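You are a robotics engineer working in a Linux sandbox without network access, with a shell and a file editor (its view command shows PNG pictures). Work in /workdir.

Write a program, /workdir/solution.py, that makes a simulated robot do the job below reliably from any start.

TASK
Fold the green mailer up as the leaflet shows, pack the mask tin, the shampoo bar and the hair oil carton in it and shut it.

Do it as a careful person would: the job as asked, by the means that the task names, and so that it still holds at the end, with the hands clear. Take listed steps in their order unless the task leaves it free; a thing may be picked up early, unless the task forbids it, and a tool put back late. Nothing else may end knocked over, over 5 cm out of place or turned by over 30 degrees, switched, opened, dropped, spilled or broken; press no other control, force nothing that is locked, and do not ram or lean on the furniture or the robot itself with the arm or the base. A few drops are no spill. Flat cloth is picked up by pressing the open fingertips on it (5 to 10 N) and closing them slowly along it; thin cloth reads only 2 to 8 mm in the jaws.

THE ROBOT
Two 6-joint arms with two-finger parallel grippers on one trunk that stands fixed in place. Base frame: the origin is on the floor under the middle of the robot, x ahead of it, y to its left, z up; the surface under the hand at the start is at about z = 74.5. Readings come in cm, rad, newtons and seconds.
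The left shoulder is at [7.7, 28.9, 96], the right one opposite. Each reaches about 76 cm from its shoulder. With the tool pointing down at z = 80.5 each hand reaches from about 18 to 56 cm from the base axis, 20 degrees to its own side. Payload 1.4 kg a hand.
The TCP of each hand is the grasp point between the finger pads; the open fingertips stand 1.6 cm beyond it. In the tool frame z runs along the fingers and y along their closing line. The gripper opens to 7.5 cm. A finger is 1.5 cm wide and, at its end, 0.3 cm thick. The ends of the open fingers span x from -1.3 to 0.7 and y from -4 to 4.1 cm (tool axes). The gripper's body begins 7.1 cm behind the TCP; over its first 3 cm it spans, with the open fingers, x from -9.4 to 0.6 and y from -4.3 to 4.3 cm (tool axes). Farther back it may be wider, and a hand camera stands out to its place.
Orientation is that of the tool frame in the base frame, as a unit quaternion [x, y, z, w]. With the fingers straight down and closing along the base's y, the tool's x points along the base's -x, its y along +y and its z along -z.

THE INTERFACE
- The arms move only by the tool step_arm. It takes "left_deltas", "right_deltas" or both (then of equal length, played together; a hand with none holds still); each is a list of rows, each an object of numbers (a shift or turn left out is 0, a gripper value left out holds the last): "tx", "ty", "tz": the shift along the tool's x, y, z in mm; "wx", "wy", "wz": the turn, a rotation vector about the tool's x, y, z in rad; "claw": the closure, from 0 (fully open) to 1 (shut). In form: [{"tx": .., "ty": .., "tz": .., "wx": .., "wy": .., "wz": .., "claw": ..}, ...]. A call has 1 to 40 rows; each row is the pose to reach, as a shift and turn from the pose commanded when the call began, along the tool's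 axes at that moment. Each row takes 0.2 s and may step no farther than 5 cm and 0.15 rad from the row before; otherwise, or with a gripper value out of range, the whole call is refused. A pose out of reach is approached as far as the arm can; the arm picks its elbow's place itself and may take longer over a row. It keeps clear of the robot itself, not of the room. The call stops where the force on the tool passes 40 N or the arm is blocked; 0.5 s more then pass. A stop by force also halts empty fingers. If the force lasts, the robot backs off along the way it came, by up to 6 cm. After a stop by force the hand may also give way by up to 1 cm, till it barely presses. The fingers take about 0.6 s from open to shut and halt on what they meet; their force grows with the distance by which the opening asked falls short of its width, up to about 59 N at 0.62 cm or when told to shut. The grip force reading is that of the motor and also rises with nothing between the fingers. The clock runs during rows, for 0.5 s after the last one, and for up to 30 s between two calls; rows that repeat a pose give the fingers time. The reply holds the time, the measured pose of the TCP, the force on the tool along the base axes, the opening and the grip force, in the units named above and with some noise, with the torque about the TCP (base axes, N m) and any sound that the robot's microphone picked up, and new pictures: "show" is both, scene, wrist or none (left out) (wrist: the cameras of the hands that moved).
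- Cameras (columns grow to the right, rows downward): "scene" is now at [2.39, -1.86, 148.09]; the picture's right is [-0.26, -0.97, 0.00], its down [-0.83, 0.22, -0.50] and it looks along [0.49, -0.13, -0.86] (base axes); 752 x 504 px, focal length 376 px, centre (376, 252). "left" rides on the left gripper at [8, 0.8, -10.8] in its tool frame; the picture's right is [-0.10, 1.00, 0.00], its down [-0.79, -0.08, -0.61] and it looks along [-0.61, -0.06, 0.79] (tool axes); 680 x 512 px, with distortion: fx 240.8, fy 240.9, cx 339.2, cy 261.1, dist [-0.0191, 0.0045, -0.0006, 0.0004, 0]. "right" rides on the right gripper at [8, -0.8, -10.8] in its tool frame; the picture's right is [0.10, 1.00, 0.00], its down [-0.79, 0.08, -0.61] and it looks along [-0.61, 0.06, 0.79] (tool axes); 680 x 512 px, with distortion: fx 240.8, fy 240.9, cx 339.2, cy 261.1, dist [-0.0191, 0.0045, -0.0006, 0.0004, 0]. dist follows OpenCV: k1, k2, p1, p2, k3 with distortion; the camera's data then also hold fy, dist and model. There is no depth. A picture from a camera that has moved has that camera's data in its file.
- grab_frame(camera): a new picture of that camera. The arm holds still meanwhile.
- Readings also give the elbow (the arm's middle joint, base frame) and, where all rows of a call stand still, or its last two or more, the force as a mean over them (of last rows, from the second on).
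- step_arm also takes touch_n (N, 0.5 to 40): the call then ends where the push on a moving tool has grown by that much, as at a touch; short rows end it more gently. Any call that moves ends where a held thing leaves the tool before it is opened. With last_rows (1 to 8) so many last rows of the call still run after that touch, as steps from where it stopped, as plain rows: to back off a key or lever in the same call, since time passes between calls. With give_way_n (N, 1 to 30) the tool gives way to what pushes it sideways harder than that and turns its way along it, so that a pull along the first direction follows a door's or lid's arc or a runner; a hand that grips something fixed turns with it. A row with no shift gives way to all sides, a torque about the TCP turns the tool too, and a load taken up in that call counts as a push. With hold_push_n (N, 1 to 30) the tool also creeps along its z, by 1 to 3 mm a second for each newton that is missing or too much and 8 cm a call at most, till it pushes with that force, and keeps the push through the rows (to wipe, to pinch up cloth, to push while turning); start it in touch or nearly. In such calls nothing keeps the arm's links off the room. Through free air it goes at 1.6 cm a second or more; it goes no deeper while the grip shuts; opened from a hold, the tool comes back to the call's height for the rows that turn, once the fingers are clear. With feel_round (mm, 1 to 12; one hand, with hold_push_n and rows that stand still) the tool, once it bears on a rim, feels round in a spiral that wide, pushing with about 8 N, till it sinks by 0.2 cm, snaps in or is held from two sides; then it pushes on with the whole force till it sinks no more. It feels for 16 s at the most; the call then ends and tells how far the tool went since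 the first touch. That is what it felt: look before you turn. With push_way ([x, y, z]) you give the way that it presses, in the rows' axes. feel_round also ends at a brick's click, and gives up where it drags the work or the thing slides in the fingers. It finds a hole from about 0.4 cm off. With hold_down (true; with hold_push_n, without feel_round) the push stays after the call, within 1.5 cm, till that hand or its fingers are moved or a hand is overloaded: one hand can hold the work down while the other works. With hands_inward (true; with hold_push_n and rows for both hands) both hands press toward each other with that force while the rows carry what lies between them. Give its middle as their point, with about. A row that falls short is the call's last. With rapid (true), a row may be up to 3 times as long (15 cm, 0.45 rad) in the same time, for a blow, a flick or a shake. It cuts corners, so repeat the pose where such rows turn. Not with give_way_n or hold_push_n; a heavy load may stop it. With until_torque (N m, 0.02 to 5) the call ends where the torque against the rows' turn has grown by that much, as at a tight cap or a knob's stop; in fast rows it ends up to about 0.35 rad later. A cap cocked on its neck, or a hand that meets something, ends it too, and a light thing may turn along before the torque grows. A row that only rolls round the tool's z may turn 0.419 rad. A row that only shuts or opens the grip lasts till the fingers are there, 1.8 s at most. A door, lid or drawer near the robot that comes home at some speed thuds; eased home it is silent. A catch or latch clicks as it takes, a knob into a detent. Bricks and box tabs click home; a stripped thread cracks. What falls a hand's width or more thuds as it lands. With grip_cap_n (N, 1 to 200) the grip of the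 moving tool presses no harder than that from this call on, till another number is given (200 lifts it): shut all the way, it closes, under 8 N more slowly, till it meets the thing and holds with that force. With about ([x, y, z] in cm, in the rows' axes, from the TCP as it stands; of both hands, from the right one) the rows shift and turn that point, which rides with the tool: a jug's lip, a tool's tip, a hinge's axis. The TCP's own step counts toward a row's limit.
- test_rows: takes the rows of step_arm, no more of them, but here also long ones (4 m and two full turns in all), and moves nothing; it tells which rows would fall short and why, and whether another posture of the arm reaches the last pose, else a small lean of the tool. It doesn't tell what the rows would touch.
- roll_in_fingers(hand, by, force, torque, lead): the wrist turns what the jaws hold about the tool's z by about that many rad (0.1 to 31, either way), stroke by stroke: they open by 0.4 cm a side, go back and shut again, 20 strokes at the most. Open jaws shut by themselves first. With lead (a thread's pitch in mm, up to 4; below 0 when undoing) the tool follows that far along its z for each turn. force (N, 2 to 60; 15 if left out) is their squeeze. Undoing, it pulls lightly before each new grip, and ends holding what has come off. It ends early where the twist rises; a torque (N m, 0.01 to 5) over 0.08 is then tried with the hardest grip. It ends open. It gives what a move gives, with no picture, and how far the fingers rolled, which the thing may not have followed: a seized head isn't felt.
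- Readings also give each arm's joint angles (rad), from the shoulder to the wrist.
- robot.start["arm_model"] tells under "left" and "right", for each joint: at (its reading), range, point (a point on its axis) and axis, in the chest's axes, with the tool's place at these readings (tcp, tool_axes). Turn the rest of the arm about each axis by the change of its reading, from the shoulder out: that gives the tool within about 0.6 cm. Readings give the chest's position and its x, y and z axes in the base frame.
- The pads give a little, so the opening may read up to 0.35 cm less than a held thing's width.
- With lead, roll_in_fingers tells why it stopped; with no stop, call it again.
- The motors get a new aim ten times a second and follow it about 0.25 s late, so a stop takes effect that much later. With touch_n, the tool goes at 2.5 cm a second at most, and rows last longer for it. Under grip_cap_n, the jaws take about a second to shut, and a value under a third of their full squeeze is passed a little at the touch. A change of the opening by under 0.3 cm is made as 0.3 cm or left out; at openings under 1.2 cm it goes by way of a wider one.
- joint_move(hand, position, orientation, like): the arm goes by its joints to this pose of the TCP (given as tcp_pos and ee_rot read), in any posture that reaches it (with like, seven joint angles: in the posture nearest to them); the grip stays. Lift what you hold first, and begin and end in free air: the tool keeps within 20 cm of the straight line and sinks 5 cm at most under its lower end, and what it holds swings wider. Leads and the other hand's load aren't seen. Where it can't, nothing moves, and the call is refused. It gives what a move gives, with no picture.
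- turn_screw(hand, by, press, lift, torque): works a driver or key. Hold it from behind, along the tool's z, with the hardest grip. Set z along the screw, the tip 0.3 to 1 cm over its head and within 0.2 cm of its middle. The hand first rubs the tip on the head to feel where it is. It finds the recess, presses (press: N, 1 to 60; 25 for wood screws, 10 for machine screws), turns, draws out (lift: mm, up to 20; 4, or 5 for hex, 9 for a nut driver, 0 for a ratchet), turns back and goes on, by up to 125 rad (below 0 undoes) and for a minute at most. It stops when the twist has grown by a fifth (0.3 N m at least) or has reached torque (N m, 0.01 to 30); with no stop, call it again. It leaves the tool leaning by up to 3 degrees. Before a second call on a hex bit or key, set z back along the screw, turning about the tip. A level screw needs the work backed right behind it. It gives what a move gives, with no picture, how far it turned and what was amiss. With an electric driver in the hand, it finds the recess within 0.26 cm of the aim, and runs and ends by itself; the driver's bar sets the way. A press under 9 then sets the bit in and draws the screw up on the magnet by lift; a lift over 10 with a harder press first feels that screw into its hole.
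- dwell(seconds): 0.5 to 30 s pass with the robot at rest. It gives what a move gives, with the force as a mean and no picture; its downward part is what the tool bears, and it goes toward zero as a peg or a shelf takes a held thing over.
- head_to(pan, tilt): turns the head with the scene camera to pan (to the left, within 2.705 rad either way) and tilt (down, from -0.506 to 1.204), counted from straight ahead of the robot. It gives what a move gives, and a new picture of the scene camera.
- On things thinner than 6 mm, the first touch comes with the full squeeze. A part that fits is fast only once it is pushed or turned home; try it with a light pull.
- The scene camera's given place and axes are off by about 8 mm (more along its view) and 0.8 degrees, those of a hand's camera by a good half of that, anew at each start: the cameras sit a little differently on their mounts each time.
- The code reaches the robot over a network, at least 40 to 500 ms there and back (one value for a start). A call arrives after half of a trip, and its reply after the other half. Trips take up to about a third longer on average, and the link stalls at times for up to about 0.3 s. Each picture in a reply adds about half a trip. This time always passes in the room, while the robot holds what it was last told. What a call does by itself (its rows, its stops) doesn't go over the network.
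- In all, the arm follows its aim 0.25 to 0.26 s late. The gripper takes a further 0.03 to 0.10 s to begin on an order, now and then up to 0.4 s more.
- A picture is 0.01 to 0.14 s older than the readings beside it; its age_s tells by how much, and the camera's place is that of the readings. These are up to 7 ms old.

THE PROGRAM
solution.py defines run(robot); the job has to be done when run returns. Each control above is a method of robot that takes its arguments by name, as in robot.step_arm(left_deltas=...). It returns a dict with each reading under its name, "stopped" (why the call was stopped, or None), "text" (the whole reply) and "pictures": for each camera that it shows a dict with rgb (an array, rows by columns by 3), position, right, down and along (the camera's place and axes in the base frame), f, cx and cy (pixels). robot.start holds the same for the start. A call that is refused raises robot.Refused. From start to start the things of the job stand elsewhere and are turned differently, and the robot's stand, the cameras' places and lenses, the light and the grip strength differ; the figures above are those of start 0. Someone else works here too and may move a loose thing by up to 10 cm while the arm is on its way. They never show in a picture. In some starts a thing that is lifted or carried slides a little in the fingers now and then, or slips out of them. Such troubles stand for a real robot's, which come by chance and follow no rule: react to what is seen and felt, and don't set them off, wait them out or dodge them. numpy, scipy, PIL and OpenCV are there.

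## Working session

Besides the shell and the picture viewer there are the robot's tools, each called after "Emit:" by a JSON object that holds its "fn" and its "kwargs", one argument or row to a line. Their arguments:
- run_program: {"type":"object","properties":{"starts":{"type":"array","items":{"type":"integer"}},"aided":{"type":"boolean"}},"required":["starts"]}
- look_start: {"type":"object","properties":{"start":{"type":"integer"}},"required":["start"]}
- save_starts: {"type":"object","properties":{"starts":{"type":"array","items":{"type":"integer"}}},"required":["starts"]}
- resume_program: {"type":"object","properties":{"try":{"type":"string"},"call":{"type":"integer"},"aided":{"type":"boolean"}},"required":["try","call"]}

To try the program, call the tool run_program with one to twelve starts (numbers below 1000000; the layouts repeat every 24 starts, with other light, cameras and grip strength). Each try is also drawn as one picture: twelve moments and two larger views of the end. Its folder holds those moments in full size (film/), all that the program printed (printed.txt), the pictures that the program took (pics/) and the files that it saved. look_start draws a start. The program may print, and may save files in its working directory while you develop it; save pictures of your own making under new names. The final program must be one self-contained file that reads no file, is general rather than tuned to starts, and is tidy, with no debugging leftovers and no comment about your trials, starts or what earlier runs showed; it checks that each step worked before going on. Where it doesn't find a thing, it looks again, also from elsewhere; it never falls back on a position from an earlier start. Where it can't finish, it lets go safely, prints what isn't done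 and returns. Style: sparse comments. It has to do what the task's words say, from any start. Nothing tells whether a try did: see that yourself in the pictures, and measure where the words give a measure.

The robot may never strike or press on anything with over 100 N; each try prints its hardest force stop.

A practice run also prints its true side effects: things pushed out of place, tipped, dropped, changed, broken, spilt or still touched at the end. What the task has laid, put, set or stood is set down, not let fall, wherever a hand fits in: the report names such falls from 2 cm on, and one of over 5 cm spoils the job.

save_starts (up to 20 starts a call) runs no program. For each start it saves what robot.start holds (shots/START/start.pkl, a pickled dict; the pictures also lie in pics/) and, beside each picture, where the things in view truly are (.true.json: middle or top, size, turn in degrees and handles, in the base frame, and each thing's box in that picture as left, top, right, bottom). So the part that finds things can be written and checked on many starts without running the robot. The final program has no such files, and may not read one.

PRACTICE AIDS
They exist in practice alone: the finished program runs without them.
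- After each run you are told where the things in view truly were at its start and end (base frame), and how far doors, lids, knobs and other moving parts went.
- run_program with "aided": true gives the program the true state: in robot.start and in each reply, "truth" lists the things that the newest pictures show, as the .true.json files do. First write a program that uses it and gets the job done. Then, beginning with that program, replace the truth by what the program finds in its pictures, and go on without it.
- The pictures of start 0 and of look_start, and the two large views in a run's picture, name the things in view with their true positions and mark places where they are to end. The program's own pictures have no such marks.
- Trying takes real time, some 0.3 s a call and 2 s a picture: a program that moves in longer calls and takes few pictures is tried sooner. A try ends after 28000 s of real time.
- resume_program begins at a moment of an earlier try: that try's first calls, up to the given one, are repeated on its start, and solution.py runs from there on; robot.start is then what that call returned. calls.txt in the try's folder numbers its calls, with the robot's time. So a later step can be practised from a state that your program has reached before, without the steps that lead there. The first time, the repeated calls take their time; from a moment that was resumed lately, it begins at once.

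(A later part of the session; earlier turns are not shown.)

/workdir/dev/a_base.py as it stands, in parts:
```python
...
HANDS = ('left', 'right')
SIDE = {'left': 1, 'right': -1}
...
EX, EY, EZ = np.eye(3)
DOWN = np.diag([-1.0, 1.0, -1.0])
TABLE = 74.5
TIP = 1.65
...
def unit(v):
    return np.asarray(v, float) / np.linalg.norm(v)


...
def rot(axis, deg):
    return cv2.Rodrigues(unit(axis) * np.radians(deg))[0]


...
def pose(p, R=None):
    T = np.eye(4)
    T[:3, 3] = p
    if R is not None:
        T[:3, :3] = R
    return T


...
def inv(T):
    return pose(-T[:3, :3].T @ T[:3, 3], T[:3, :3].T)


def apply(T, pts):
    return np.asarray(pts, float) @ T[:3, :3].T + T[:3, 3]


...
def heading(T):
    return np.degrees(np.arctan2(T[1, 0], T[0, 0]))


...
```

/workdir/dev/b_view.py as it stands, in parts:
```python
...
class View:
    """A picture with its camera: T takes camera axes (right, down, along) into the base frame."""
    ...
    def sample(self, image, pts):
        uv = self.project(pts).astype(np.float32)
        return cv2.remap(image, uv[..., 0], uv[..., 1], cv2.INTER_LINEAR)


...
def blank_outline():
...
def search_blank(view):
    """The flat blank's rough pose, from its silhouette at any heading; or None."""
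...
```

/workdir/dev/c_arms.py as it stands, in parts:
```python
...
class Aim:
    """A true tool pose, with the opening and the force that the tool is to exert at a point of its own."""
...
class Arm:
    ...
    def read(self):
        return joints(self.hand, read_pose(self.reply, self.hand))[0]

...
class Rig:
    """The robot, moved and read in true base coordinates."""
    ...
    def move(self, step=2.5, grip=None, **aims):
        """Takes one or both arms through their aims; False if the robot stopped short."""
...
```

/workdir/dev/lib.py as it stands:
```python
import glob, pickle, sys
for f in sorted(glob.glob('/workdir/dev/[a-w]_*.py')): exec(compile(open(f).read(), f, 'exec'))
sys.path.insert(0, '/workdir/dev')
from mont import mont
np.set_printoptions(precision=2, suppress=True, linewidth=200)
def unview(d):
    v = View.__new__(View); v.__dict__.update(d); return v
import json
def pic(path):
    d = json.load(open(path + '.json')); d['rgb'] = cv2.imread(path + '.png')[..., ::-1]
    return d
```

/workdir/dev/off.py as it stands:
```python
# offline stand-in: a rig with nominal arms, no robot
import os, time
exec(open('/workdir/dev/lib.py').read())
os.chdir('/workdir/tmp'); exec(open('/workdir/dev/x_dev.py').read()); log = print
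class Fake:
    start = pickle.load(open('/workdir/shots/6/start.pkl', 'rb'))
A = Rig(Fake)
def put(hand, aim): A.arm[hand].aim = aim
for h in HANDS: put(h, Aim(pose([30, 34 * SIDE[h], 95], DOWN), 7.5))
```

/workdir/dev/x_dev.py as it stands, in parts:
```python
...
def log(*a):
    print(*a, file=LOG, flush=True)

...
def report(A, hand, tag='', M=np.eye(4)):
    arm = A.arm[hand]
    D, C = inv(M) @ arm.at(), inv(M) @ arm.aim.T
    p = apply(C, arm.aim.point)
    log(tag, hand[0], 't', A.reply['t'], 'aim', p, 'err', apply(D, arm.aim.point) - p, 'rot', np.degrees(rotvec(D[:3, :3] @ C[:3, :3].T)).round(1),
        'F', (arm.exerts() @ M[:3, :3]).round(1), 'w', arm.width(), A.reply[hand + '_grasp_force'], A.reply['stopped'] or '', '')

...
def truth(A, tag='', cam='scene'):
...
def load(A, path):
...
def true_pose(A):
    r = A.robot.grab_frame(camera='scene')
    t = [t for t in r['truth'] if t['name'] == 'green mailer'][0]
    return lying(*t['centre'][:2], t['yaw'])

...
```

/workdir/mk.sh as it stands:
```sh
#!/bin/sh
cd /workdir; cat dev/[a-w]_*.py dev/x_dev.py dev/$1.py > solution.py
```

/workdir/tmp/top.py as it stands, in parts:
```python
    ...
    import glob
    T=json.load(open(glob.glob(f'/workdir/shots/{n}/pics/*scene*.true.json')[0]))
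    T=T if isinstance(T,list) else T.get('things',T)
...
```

View /workdir/tmp/m.png

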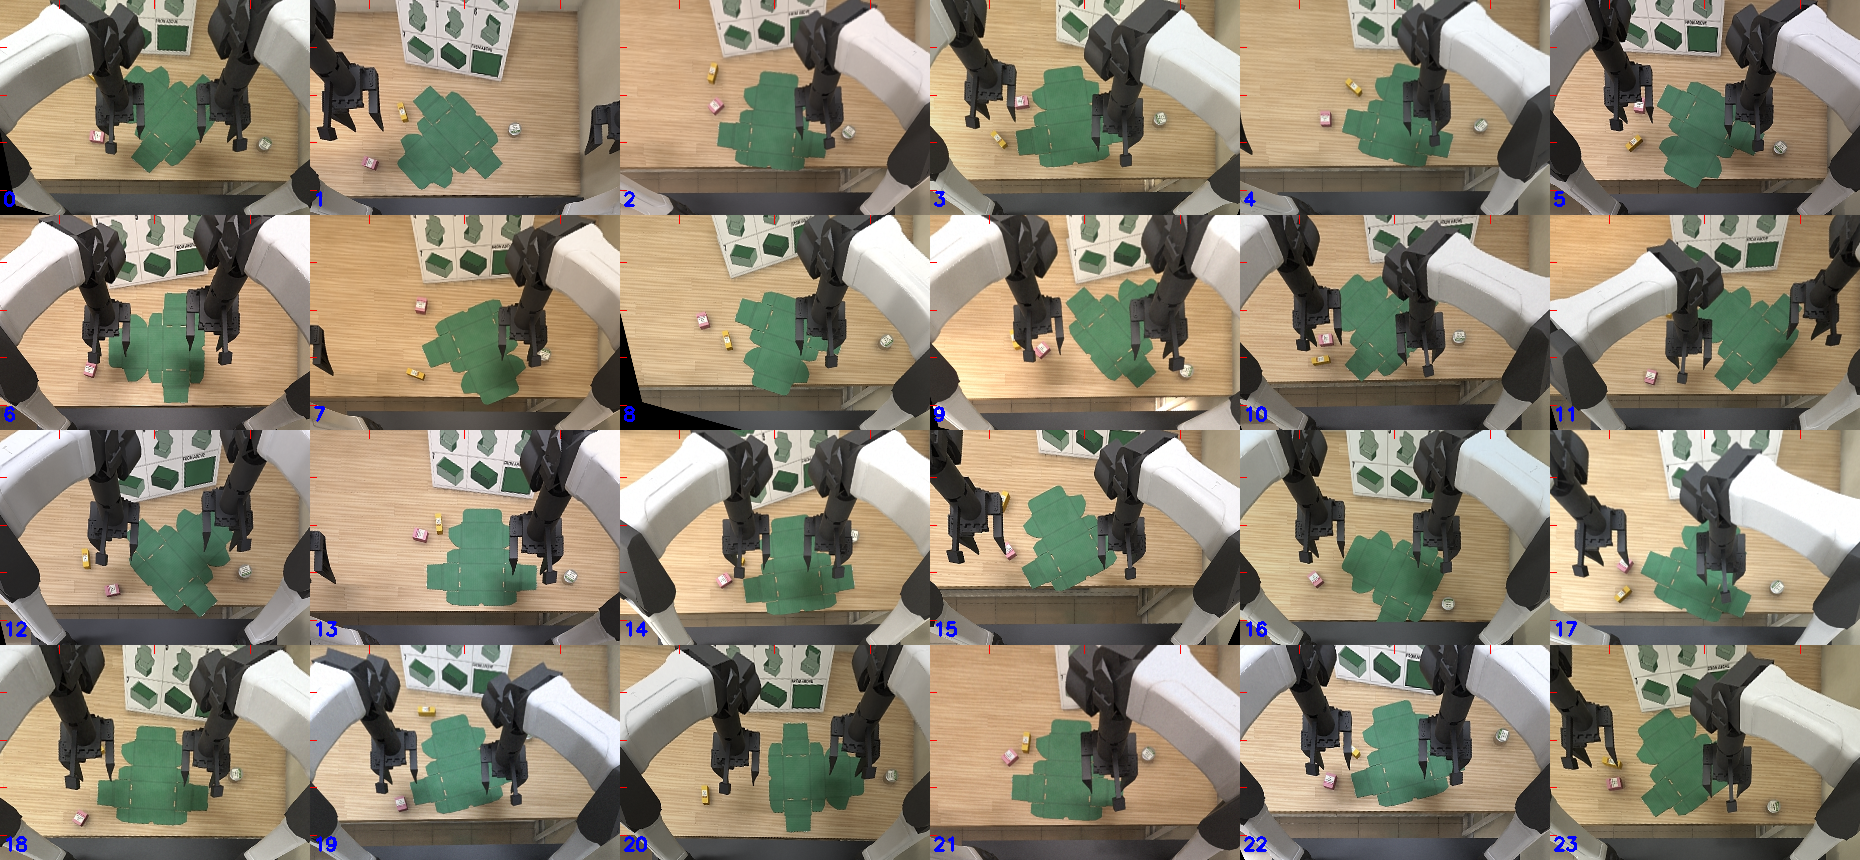

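```bash
cd /workdir; cat > dev/e1.py <<'EOF'


def run(robot):
    A = Rig(robot)
    d = load(A, '020_start13/cal'); M = d['M']
    G = M @ inv(true_pose(A))
    log(M[:2, 3], heading(M))
    for R, w, F in ((DOWN, 0, 6), (DOWN, 2.5, 6), (None, 0, 6)):
        M = G @ true_pose(A)
        pivot = apply(M, (0, 3, 0))
        def aims(a, z=0.0, push=0, drag=0):
            out = {}
            for h in HANDS:
                r = rot(EZ, a) @ (EY * SIDE[h] * 11)
                Rh = R if R is not None else rot(EX, -20 * SIDE[h]) @ DOWN
                tip = pivot + r + (0.15 + z) * EZ
                out[h] = Aim(pose(tip - TIP * Rh[:, 2], Rh), w, -push * EZ + drag * np.cross(EZ, unit(r)))
            return out
        def seq(*L): return {h: [x[h] for x in L] for h in HANDS}
        A.move(3, **seq(aims(-8, 8), aims(-8, 1)))
        A.move(0.7, **seq(aims(-8), aims(-8, push=F)))
        truth(A, 'down')
        A.move(0.7, **seq(*[aims(a, push=F, drag=0.38 * F) for a in (-8, -2, 4, 8)]))
        for h in HANDS: report(A, h, 'end')
        A.move(1, **seq(aims(8, push=F), aims(8), aims(8, 8)))
        truth(A, 'turned')
EOF
./mk.sh e1; ./dry 2>&1 | tail -1
```

```text
KeyError: 'truth'
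```

Emit:
{"fn": "resume_program", "kwargs": {
  "try": "020_start13",
  "call": 129,
  "aided": true
}}

```text
start 13: the program ran to its end; ended at 291 s after 22 calls; force stops 0; side effects: none; picture: runs/056_start13/film.png
truly, at the start (base frame, cm): green mailer middle [38.9, -7.1, 74.6], turned -90.0 degrees; mask tin middle [38.2, -43.1, 75.7], turned 57.0 degrees; green mailer inside top [39.3, -7.1, 74.8], turned -90.0 degrees; shampoo bar middle [55.9, 18.4, 75.5], turned -15.0 degrees; hair oil carton middle [60.5, 10.7, 75.6], turned 95.0 degrees; green mailer right front ear middle [30.2, -19.0, 74.6], turned to -0.0 degrees (shut 90.0, open 0.0); green mailer right outer wall middle [38.8, -20.1, 74.6], turned to -0.0 degrees (shut 90.0, open 0.0); green mailer front wall middle [30.1, -7.0, 74.6], turned to 0.0 degrees (shut 90.0, open 0.0); green mailer right wall top middle [38.8, -23.6, 74.6], turned to 0.0 degrees (shut 90.0, open 0.0); green mailer right inner wall middle [38.7, -27.0, 74.6], turned to 0.0 degrees (shut 90.0, open 0.0); green mailer right back ear middle [47.5, -19.2, 74.6], turned to 0.0 degrees (shut 90.0, open 0.0); green mailer back wall middle [47.7, -7.2, 74.6], turned to -0.0 degrees (shut 90.0, open 0.0); green mailer left front ear middle [30.4, 5.0, 74.6], turned to -0.0 degrees (shut 90.0, open 0.0); green mailer left outer wall middle [39.0, 5.9, 74.6], turned to -0.0 degrees (shut 90.0, open 0.0); green mailer right lid wing middle [56.3, -18.3, 74.6], turned to 0.0 degrees (shut 90.0, open 0.0); green mailer left wall top middle [39.1, 9.4, 74.6], turned to 0.0 degrees (shut 90.0, open 0.0)
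truly, at the end (base frame, cm): green mailer middle [39.6, -8.6, 74.7], turned -60.0 degrees; mask tin middle [38.2, -43.1, 75.7], turned 57.0 degrees; green mailer inside top [40.0, -8.4, 74.8], turned -60.0 degrees; shampoo bar middle [55.9, 18.4, 75.5], turned -15.0 degrees; hair oil carton middle [59.7, 13.1, 75.6], turned 89.0 degrees; green mailer left back ear middle [41.2, 6.1, 74.6], turned to -0.0 degrees (shut 90.0, open 0.0); green mailer right outer wall middle [46.1, -19.9, 74.6], turned to -0.0 degrees (shut 90.0, open 0.0); green mailer right wall top middle [47.8, -22.9, 74.7], turned to 0.1 degrees (shut 90.0, open 0.0); green mailer left outer wall middle [33.2, 2.7, 74.7], turned to 0.0 degrees (shut 90.0, open 0.0); green mailer right front ear middle [38.0, -23.3, 74.7], turned to 0.0 degrees (shut 90.0, open 0.0); green mailer left wall top middle [31.5, 5.8, 74.7], turned to 0.1 degrees (shut 90.0, open 0.0); green mailer right inner wall middle [49.5, -25.9, 74.7], turned to 0.0 degrees (shut 90.0, open 0.0); green mailer right back ear middle [53.1, -14.7, 74.7], turned to 0.1 degrees (shut 90.0, open 0.0); green mailer left lid wing middle [49.3, 9.7, 74.7], turned to 0.1 degrees (shut 90.0, open 0.0); green mailer back wall middle [47.3, -4.2, 74.6], turned to 0.0 degrees (shut 90.0, open 0.0); green mailer left inner wall middle [29.8, 8.7, 74.7], turned to 0.0 degrees (shut 90.0, open 0.0)
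truly, parts that move: green mailer right front ear turns from 90 (shut) to 0 (open) degrees: -0 at the start, -0 to -0 on the way, 0 at the end; green mailer right outer wall turns from 90 (shut) to 0 (open) degrees: -0 at the start, -0 to -0 on the way, -0 at the end; green mailer front wall turns from 90 (shut) to 0 (open) degrees: 0 at the start, 0 to 0 on the way, 0 at the end; green mailer right wall top turns from 90 (shut) to 0 (open) degrees: 0 at the start, 0 to 0.1 on the way, 0.1 at the end; green mailer right inner wall turns from 90 (shut) to 0 (open) degrees: 0 at the start, 0 to 0 on the way, 0 at the end; green mailer right back ear turns from 90 (shut) to 0 (open) degrees: 0 at the start, 0 to 0.1 on the way, 0.1 at the end; green mailer back wall turns from 90 (shut) to 0 (open) degrees: -0 at the start, -0 to -0 on the way, 0 at the end; green mailer left front ear turns from 90 (shut) to 0 (open) degrees: -0 at the start, -0 to -0 on the way, 0 at the end
```

```bash
cd /workdir; ./lg
```

```text
[37.89 -7.65] -91.53841334199686
    down (38.9, -7.1, 74.6, -90.0, 0) 
end l t 264.0 aim [39.36  3.16 74.8 ] err [ 0.29 -0.38  0.02] rot [-1.  -0.4  0.2] F [-2.3  0.  -6.3] w 0.0 40.6  
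end r t 264.0 aim [ 42.42 -18.63  74.8 ] err [-0.51  0.04 -0.07] rot [0.2 1.2 0.2] F [ 3.1  0.4 -6.2] w 0.0 41.2  
    turned (39.0, -7.6, 74.7, -80.0, 0) 
    down (39.0, -7.6, 74.6, -80.0, 0) 
end l t 275.2 aim [39.41  3.18 74.8 ] err [ 0.28 -0.24 -0.03] rot [-0.6 -0.7 -0.2] F [-2.4 -0.1 -5.6] w 2.49 0.0  
end r t 275.2 aim [ 42.48 -18.61  74.8 ] err [-0.33  0.08 -0.06] rot [0.2 0.7 0.1] F [ 2.9  0.3 -6. ] w 2.49 0.4  
    turned (39.3, -8.2, 74.7, -70.0, 0) 
    down (39.3, -8.2, 74.6, -70.0, 0) 
end l t 287.0 aim [39.58  3.08 74.8 ] err [ 0.41 -0.02  0.01] rot [ 0.4 -1.3  0.2] F [-2.5 -0.  -4.8] w 0.0 40.9  
end r t 287.0 aim [ 42.64 -18.71  74.8 ] err [-0.58  0.05  0.03] rot [0.2 1.  0.1] F [ 3.   0.3 -5.6] w 0.0 40.9  
    turned (39.6, -8.6, 74.7, -60.0, 0) 
151 291.0 s grab_frame
```

```bash
cd /workdir; cat > tmp/top2.py <<'EOF'
exec(open('/workdir/dev/off.py').read())
tiles=[]
for n in (0,1,7,9,14,15,17,19,21,22):
    st=pickle.load(open(f'/workdir/shots/{n}/start.pkl','rb'))
    v=View(st['pictures']['scene'])
    M=search_blank(v)
    ys,xs=np.meshgrid(np.arange(75,-75,-0.5),np.arange(105,10,-0.5))
    im=v.sample(cv2.GaussianBlur(v.rgb,(0,0),1),np.stack([xs,ys,np.full_like(xs,TABLE)],-1)).astype(np.float32)+4
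    L=np.log(im)
    a=L[...,0]-L[...,1]; b=L[...,1]-L[...,2]
    P,N=blank_outline()
    ring=v.sample(v.rgb,apply(M,P+1.5*N)[None])[0].astype(float)+4
    ring=ring[ring[:,0]>1.08*ring[:,1]]
    w=np.median(np.log(ring),0); wa,wb=w[0]-w[1],w[1]-w[2]
    sat=(a+b)/(wa+wb)
    print(n,np.exp(w).round(),round(wa,2),round(wb,2))
    tiles.append(np.vstack([im.clip(0,255).astype(np.uint8)[...,::-1],cv2.applyColorMap((sat*128).clip(0,255).astype(np.uint8),cv2.COLORMAP_JET)]))
cv2.imwrite('/workdir/tmp/m.png',np.vstack([np.hstack(tiles[i:i+5]) for i in range(0,10,5)]))
EOF
python3 tmp/top2.py
```

```text
0 [185. 159. 118.] 0.15 0.3
1 [196. 165. 136.] 0.17 0.19
7 [195. 157. 112.] 0.22 0.34
9 [215. 176. 131.] 0.2 0.3
14 [195. 164. 125.] 0.17 0.27
15 [220. 186. 147.] 0.17 0.24
17 [226. 200. 161.] 0.12 0.22
19 [209. 184. 156.] 0.13 0.17
21 [202. 164. 128.] 0.21 0.25
22 [209. 182. 153.] 0.14 0.17
```

View /workdir/tmp/m.png

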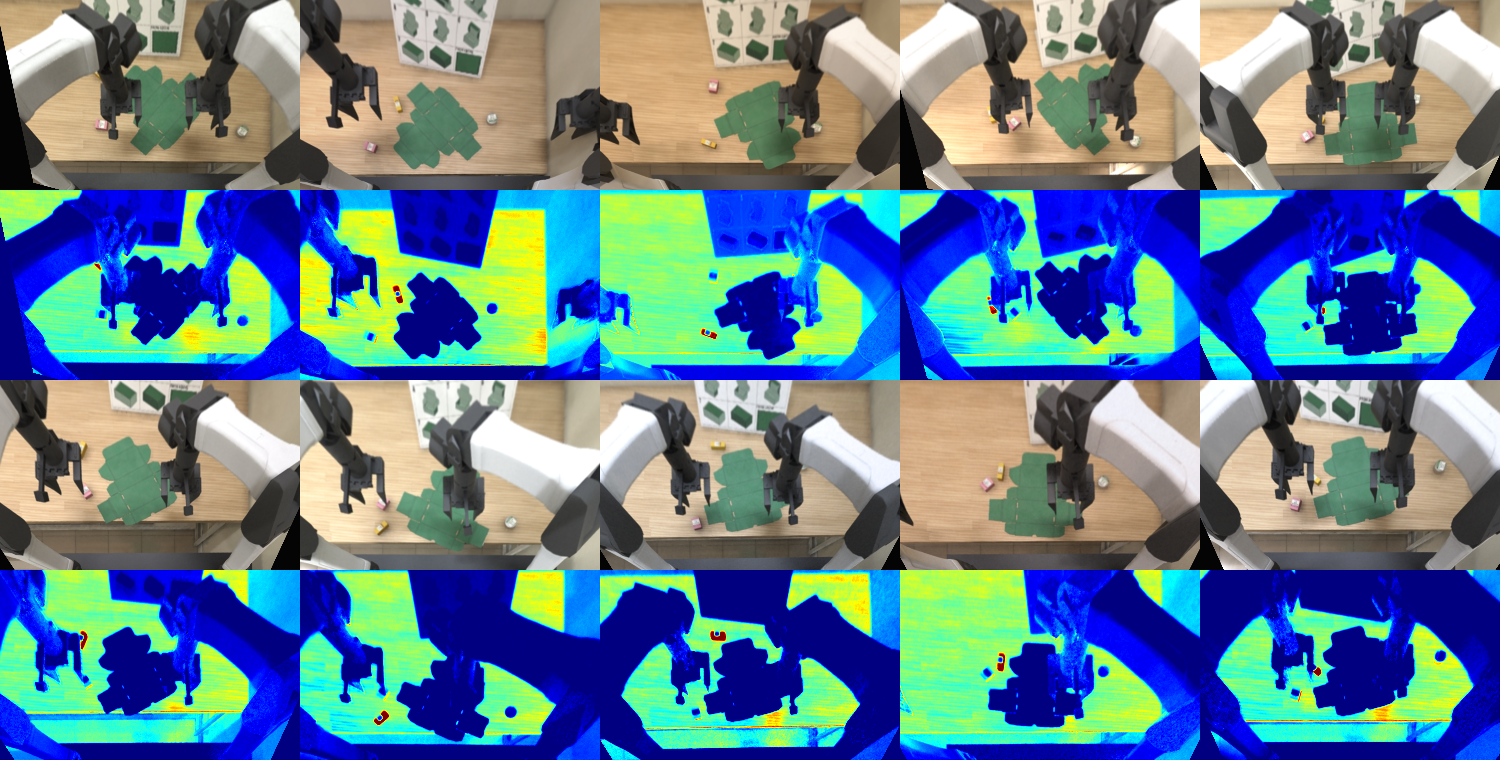

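```bash
cd /workdir; cat > tmp/crops.py <<'EOF'
import json,glob,cv2,numpy as np
rows={n:[] for n in ('mask tin','shampoo bar','hair oil carton')}
for n in range(24):
    for f in sorted(glob.glob(f'/workdir/shots/{n}/pics/*.true.json')):
        T=json.load(open(f)); T=T if isinstance(T,list) else T.get('things',T)
        im=cv2.imread(f.replace('.true.json','.png'))
        for t in T:
            if t['name'] in rows:
                k=[k for k in t if 'box' in k][0]
                l,tp,r,b=t[k]; cx,cy=(l+r)//2,(tp+b)//2; h=int(max(r-l,b-tp)*0.8)+4
                if cx-h<0 or cy-h<0 or cx+h>im.shape[1] or cy+h>im.shape[0]: continue
                rows[t['name']].append((h,'scene' in f,cv2.resize(im[int(cy-h):int(cy+h),int(cx-h):int(cx+h)],(130,130),interpolation=cv2.INTER_CUBIC)))
out=[]
for n,L in rows.items():
    w=[x[2] for x in sorted([x for x in L if not x[1]],key=lambda x:-x[0])[:6]]; s=[x[2] for x in L if x[1]][:12-len(w)]
    out.append(np.hstack((w+s+[w[0]*0]*12)[:12]))
cv2.imwrite('/workdir/tmp/m.png',np.vstack(out))
EOF
python3 tmp/crops.py
```

```text
Traceback (most recent call last):
  File "/workdir/tmp/crops.py", line 9, in <module>
    k=[k for k in t if 'box' in k][0]
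      ~~~~~~~~~~~~~~~~~~~~~~~~~~~~^^^
IndexError: list index out of range
```

View /workdir/tmp/m.png

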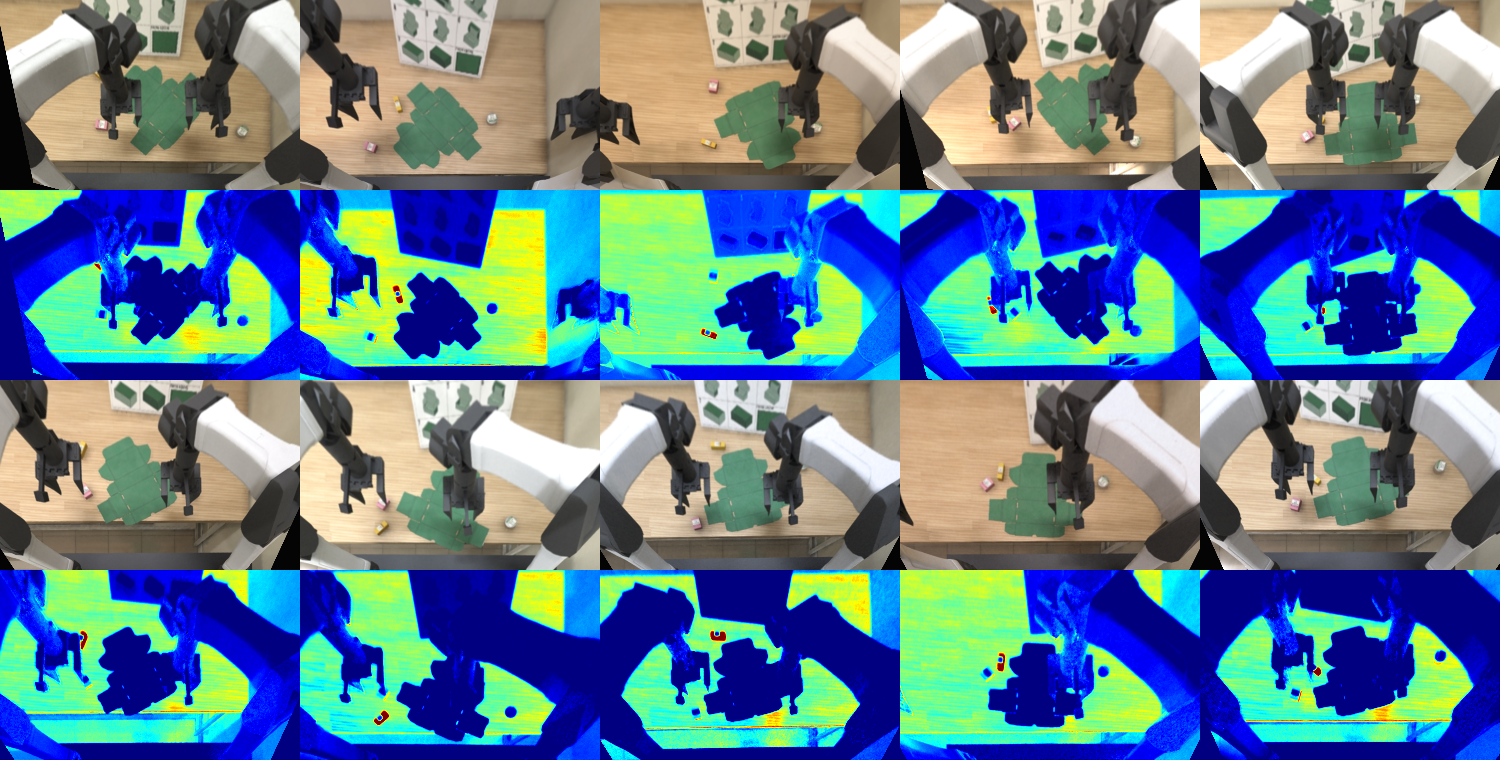

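```bash
cd /workdir; ls dev; wc -l dev/*.py; cat mk.sh; cat lg; cat dry
```

```text
a_base.py
b_mailer.py
b_view.py
c_arms.py
d_calib.py
e1.py
e_fold.py
f_items.py
g_lid.py
lib.py
mont.py
off.py
x_dev.py
  204 dev/a_base.py
   78 dev/b_mailer.py
  122 dev/b_view.py
  249 dev/c_arms.py
   99 dev/d_calib.py
   26 dev/e1.py
  316 dev/e_fold.py
   94 dev/f_items.py
   82 dev/g_lid.py
   11 dev/lib.py
   15 dev/mont.py
    9 dev/off.py
  100 dev/x_dev.py
 1405 total
#!/bin/sh
cd /workdir; cat dev/[a-w]_*.py dev/x_dev.py dev/$1.py > solution.py
#!/bin/sh
d=$(ls -d /workdir/runs/*/ | tail -1)
if [ "$1" = l ]; then sed 's/L[IO]W=[0-9]* //g; s/R[IO]W=[0-9]* //g; s/[LR]WT=[0-9]* *//g; s/[LR][BF]E=[0-9]* //g' ${d}log.txt; else cat ${d}log.txt; fi
tail -1 ${d}calls.txt
#!/usr/bin/env python3
# dry-runs solution.py against a stand-in robot that just follows its rows
import os, sys, pickle
os.chdir('/workdir/tmp')
src = open('/workdir/solution.py').read()
exec(compile(src, '/workdir/solution.py', 'exec'))
class Fake:
    def __init__(s):
        s.start = s.r = dict(pickle.load(open('/workdir/shots/6/start.pkl', 'rb')))
    def step_arm(s, **k):
        for h in HANDS:
            if h + '_deltas' in k:
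                row = k[h + '_deltas'][-1]
                s.put(h, read_pose(s.r, h) @ small(np.r_[np.array([row[c] for c in ('tx', 'ty', 'tz')]) / 10, np.degrees([row[c] for c in ('wx', 'wy', 'wz')])]))
                s.r[h + '_width'] = 7.5 * (1 - row['claw'])
        s.r['t'] += 0.5 + 0.2 * len(next(v for v in k.values() if isinstance(v, list)))
        s.r['stopped'] = None
        return s.r
    def put(s, h, T): s.r[h + '_tcp_pos'], s.r[h + '_ee_rot'] = T[:3, 3], Rot.from_matrix(T[:3, :3]).as_quat()
    def dwell(s, **k): return s.r
    def grab_frame(s, **k): return s.r
R = Fake(); _load = load
def load(A, path):
    d = _load(A, path)
    for h in HANDS: R.put(h, A.arm[h].sent)
    return d
def true_box(A, G, box=None, *a, **k): return box
def save(*a, **k): pass
if "true_things" in globals():
    def true_things(A, G, things, *a, **k):
        for th, p in zip(things, ((53, -29.6, 0), (34.7, 27.6, -108), (59.1, 24.8, -104))): th.T = lying(*p, -0.15) if th.T is None else th.T
run(R)
print('dry ok', R.r['t'])
```

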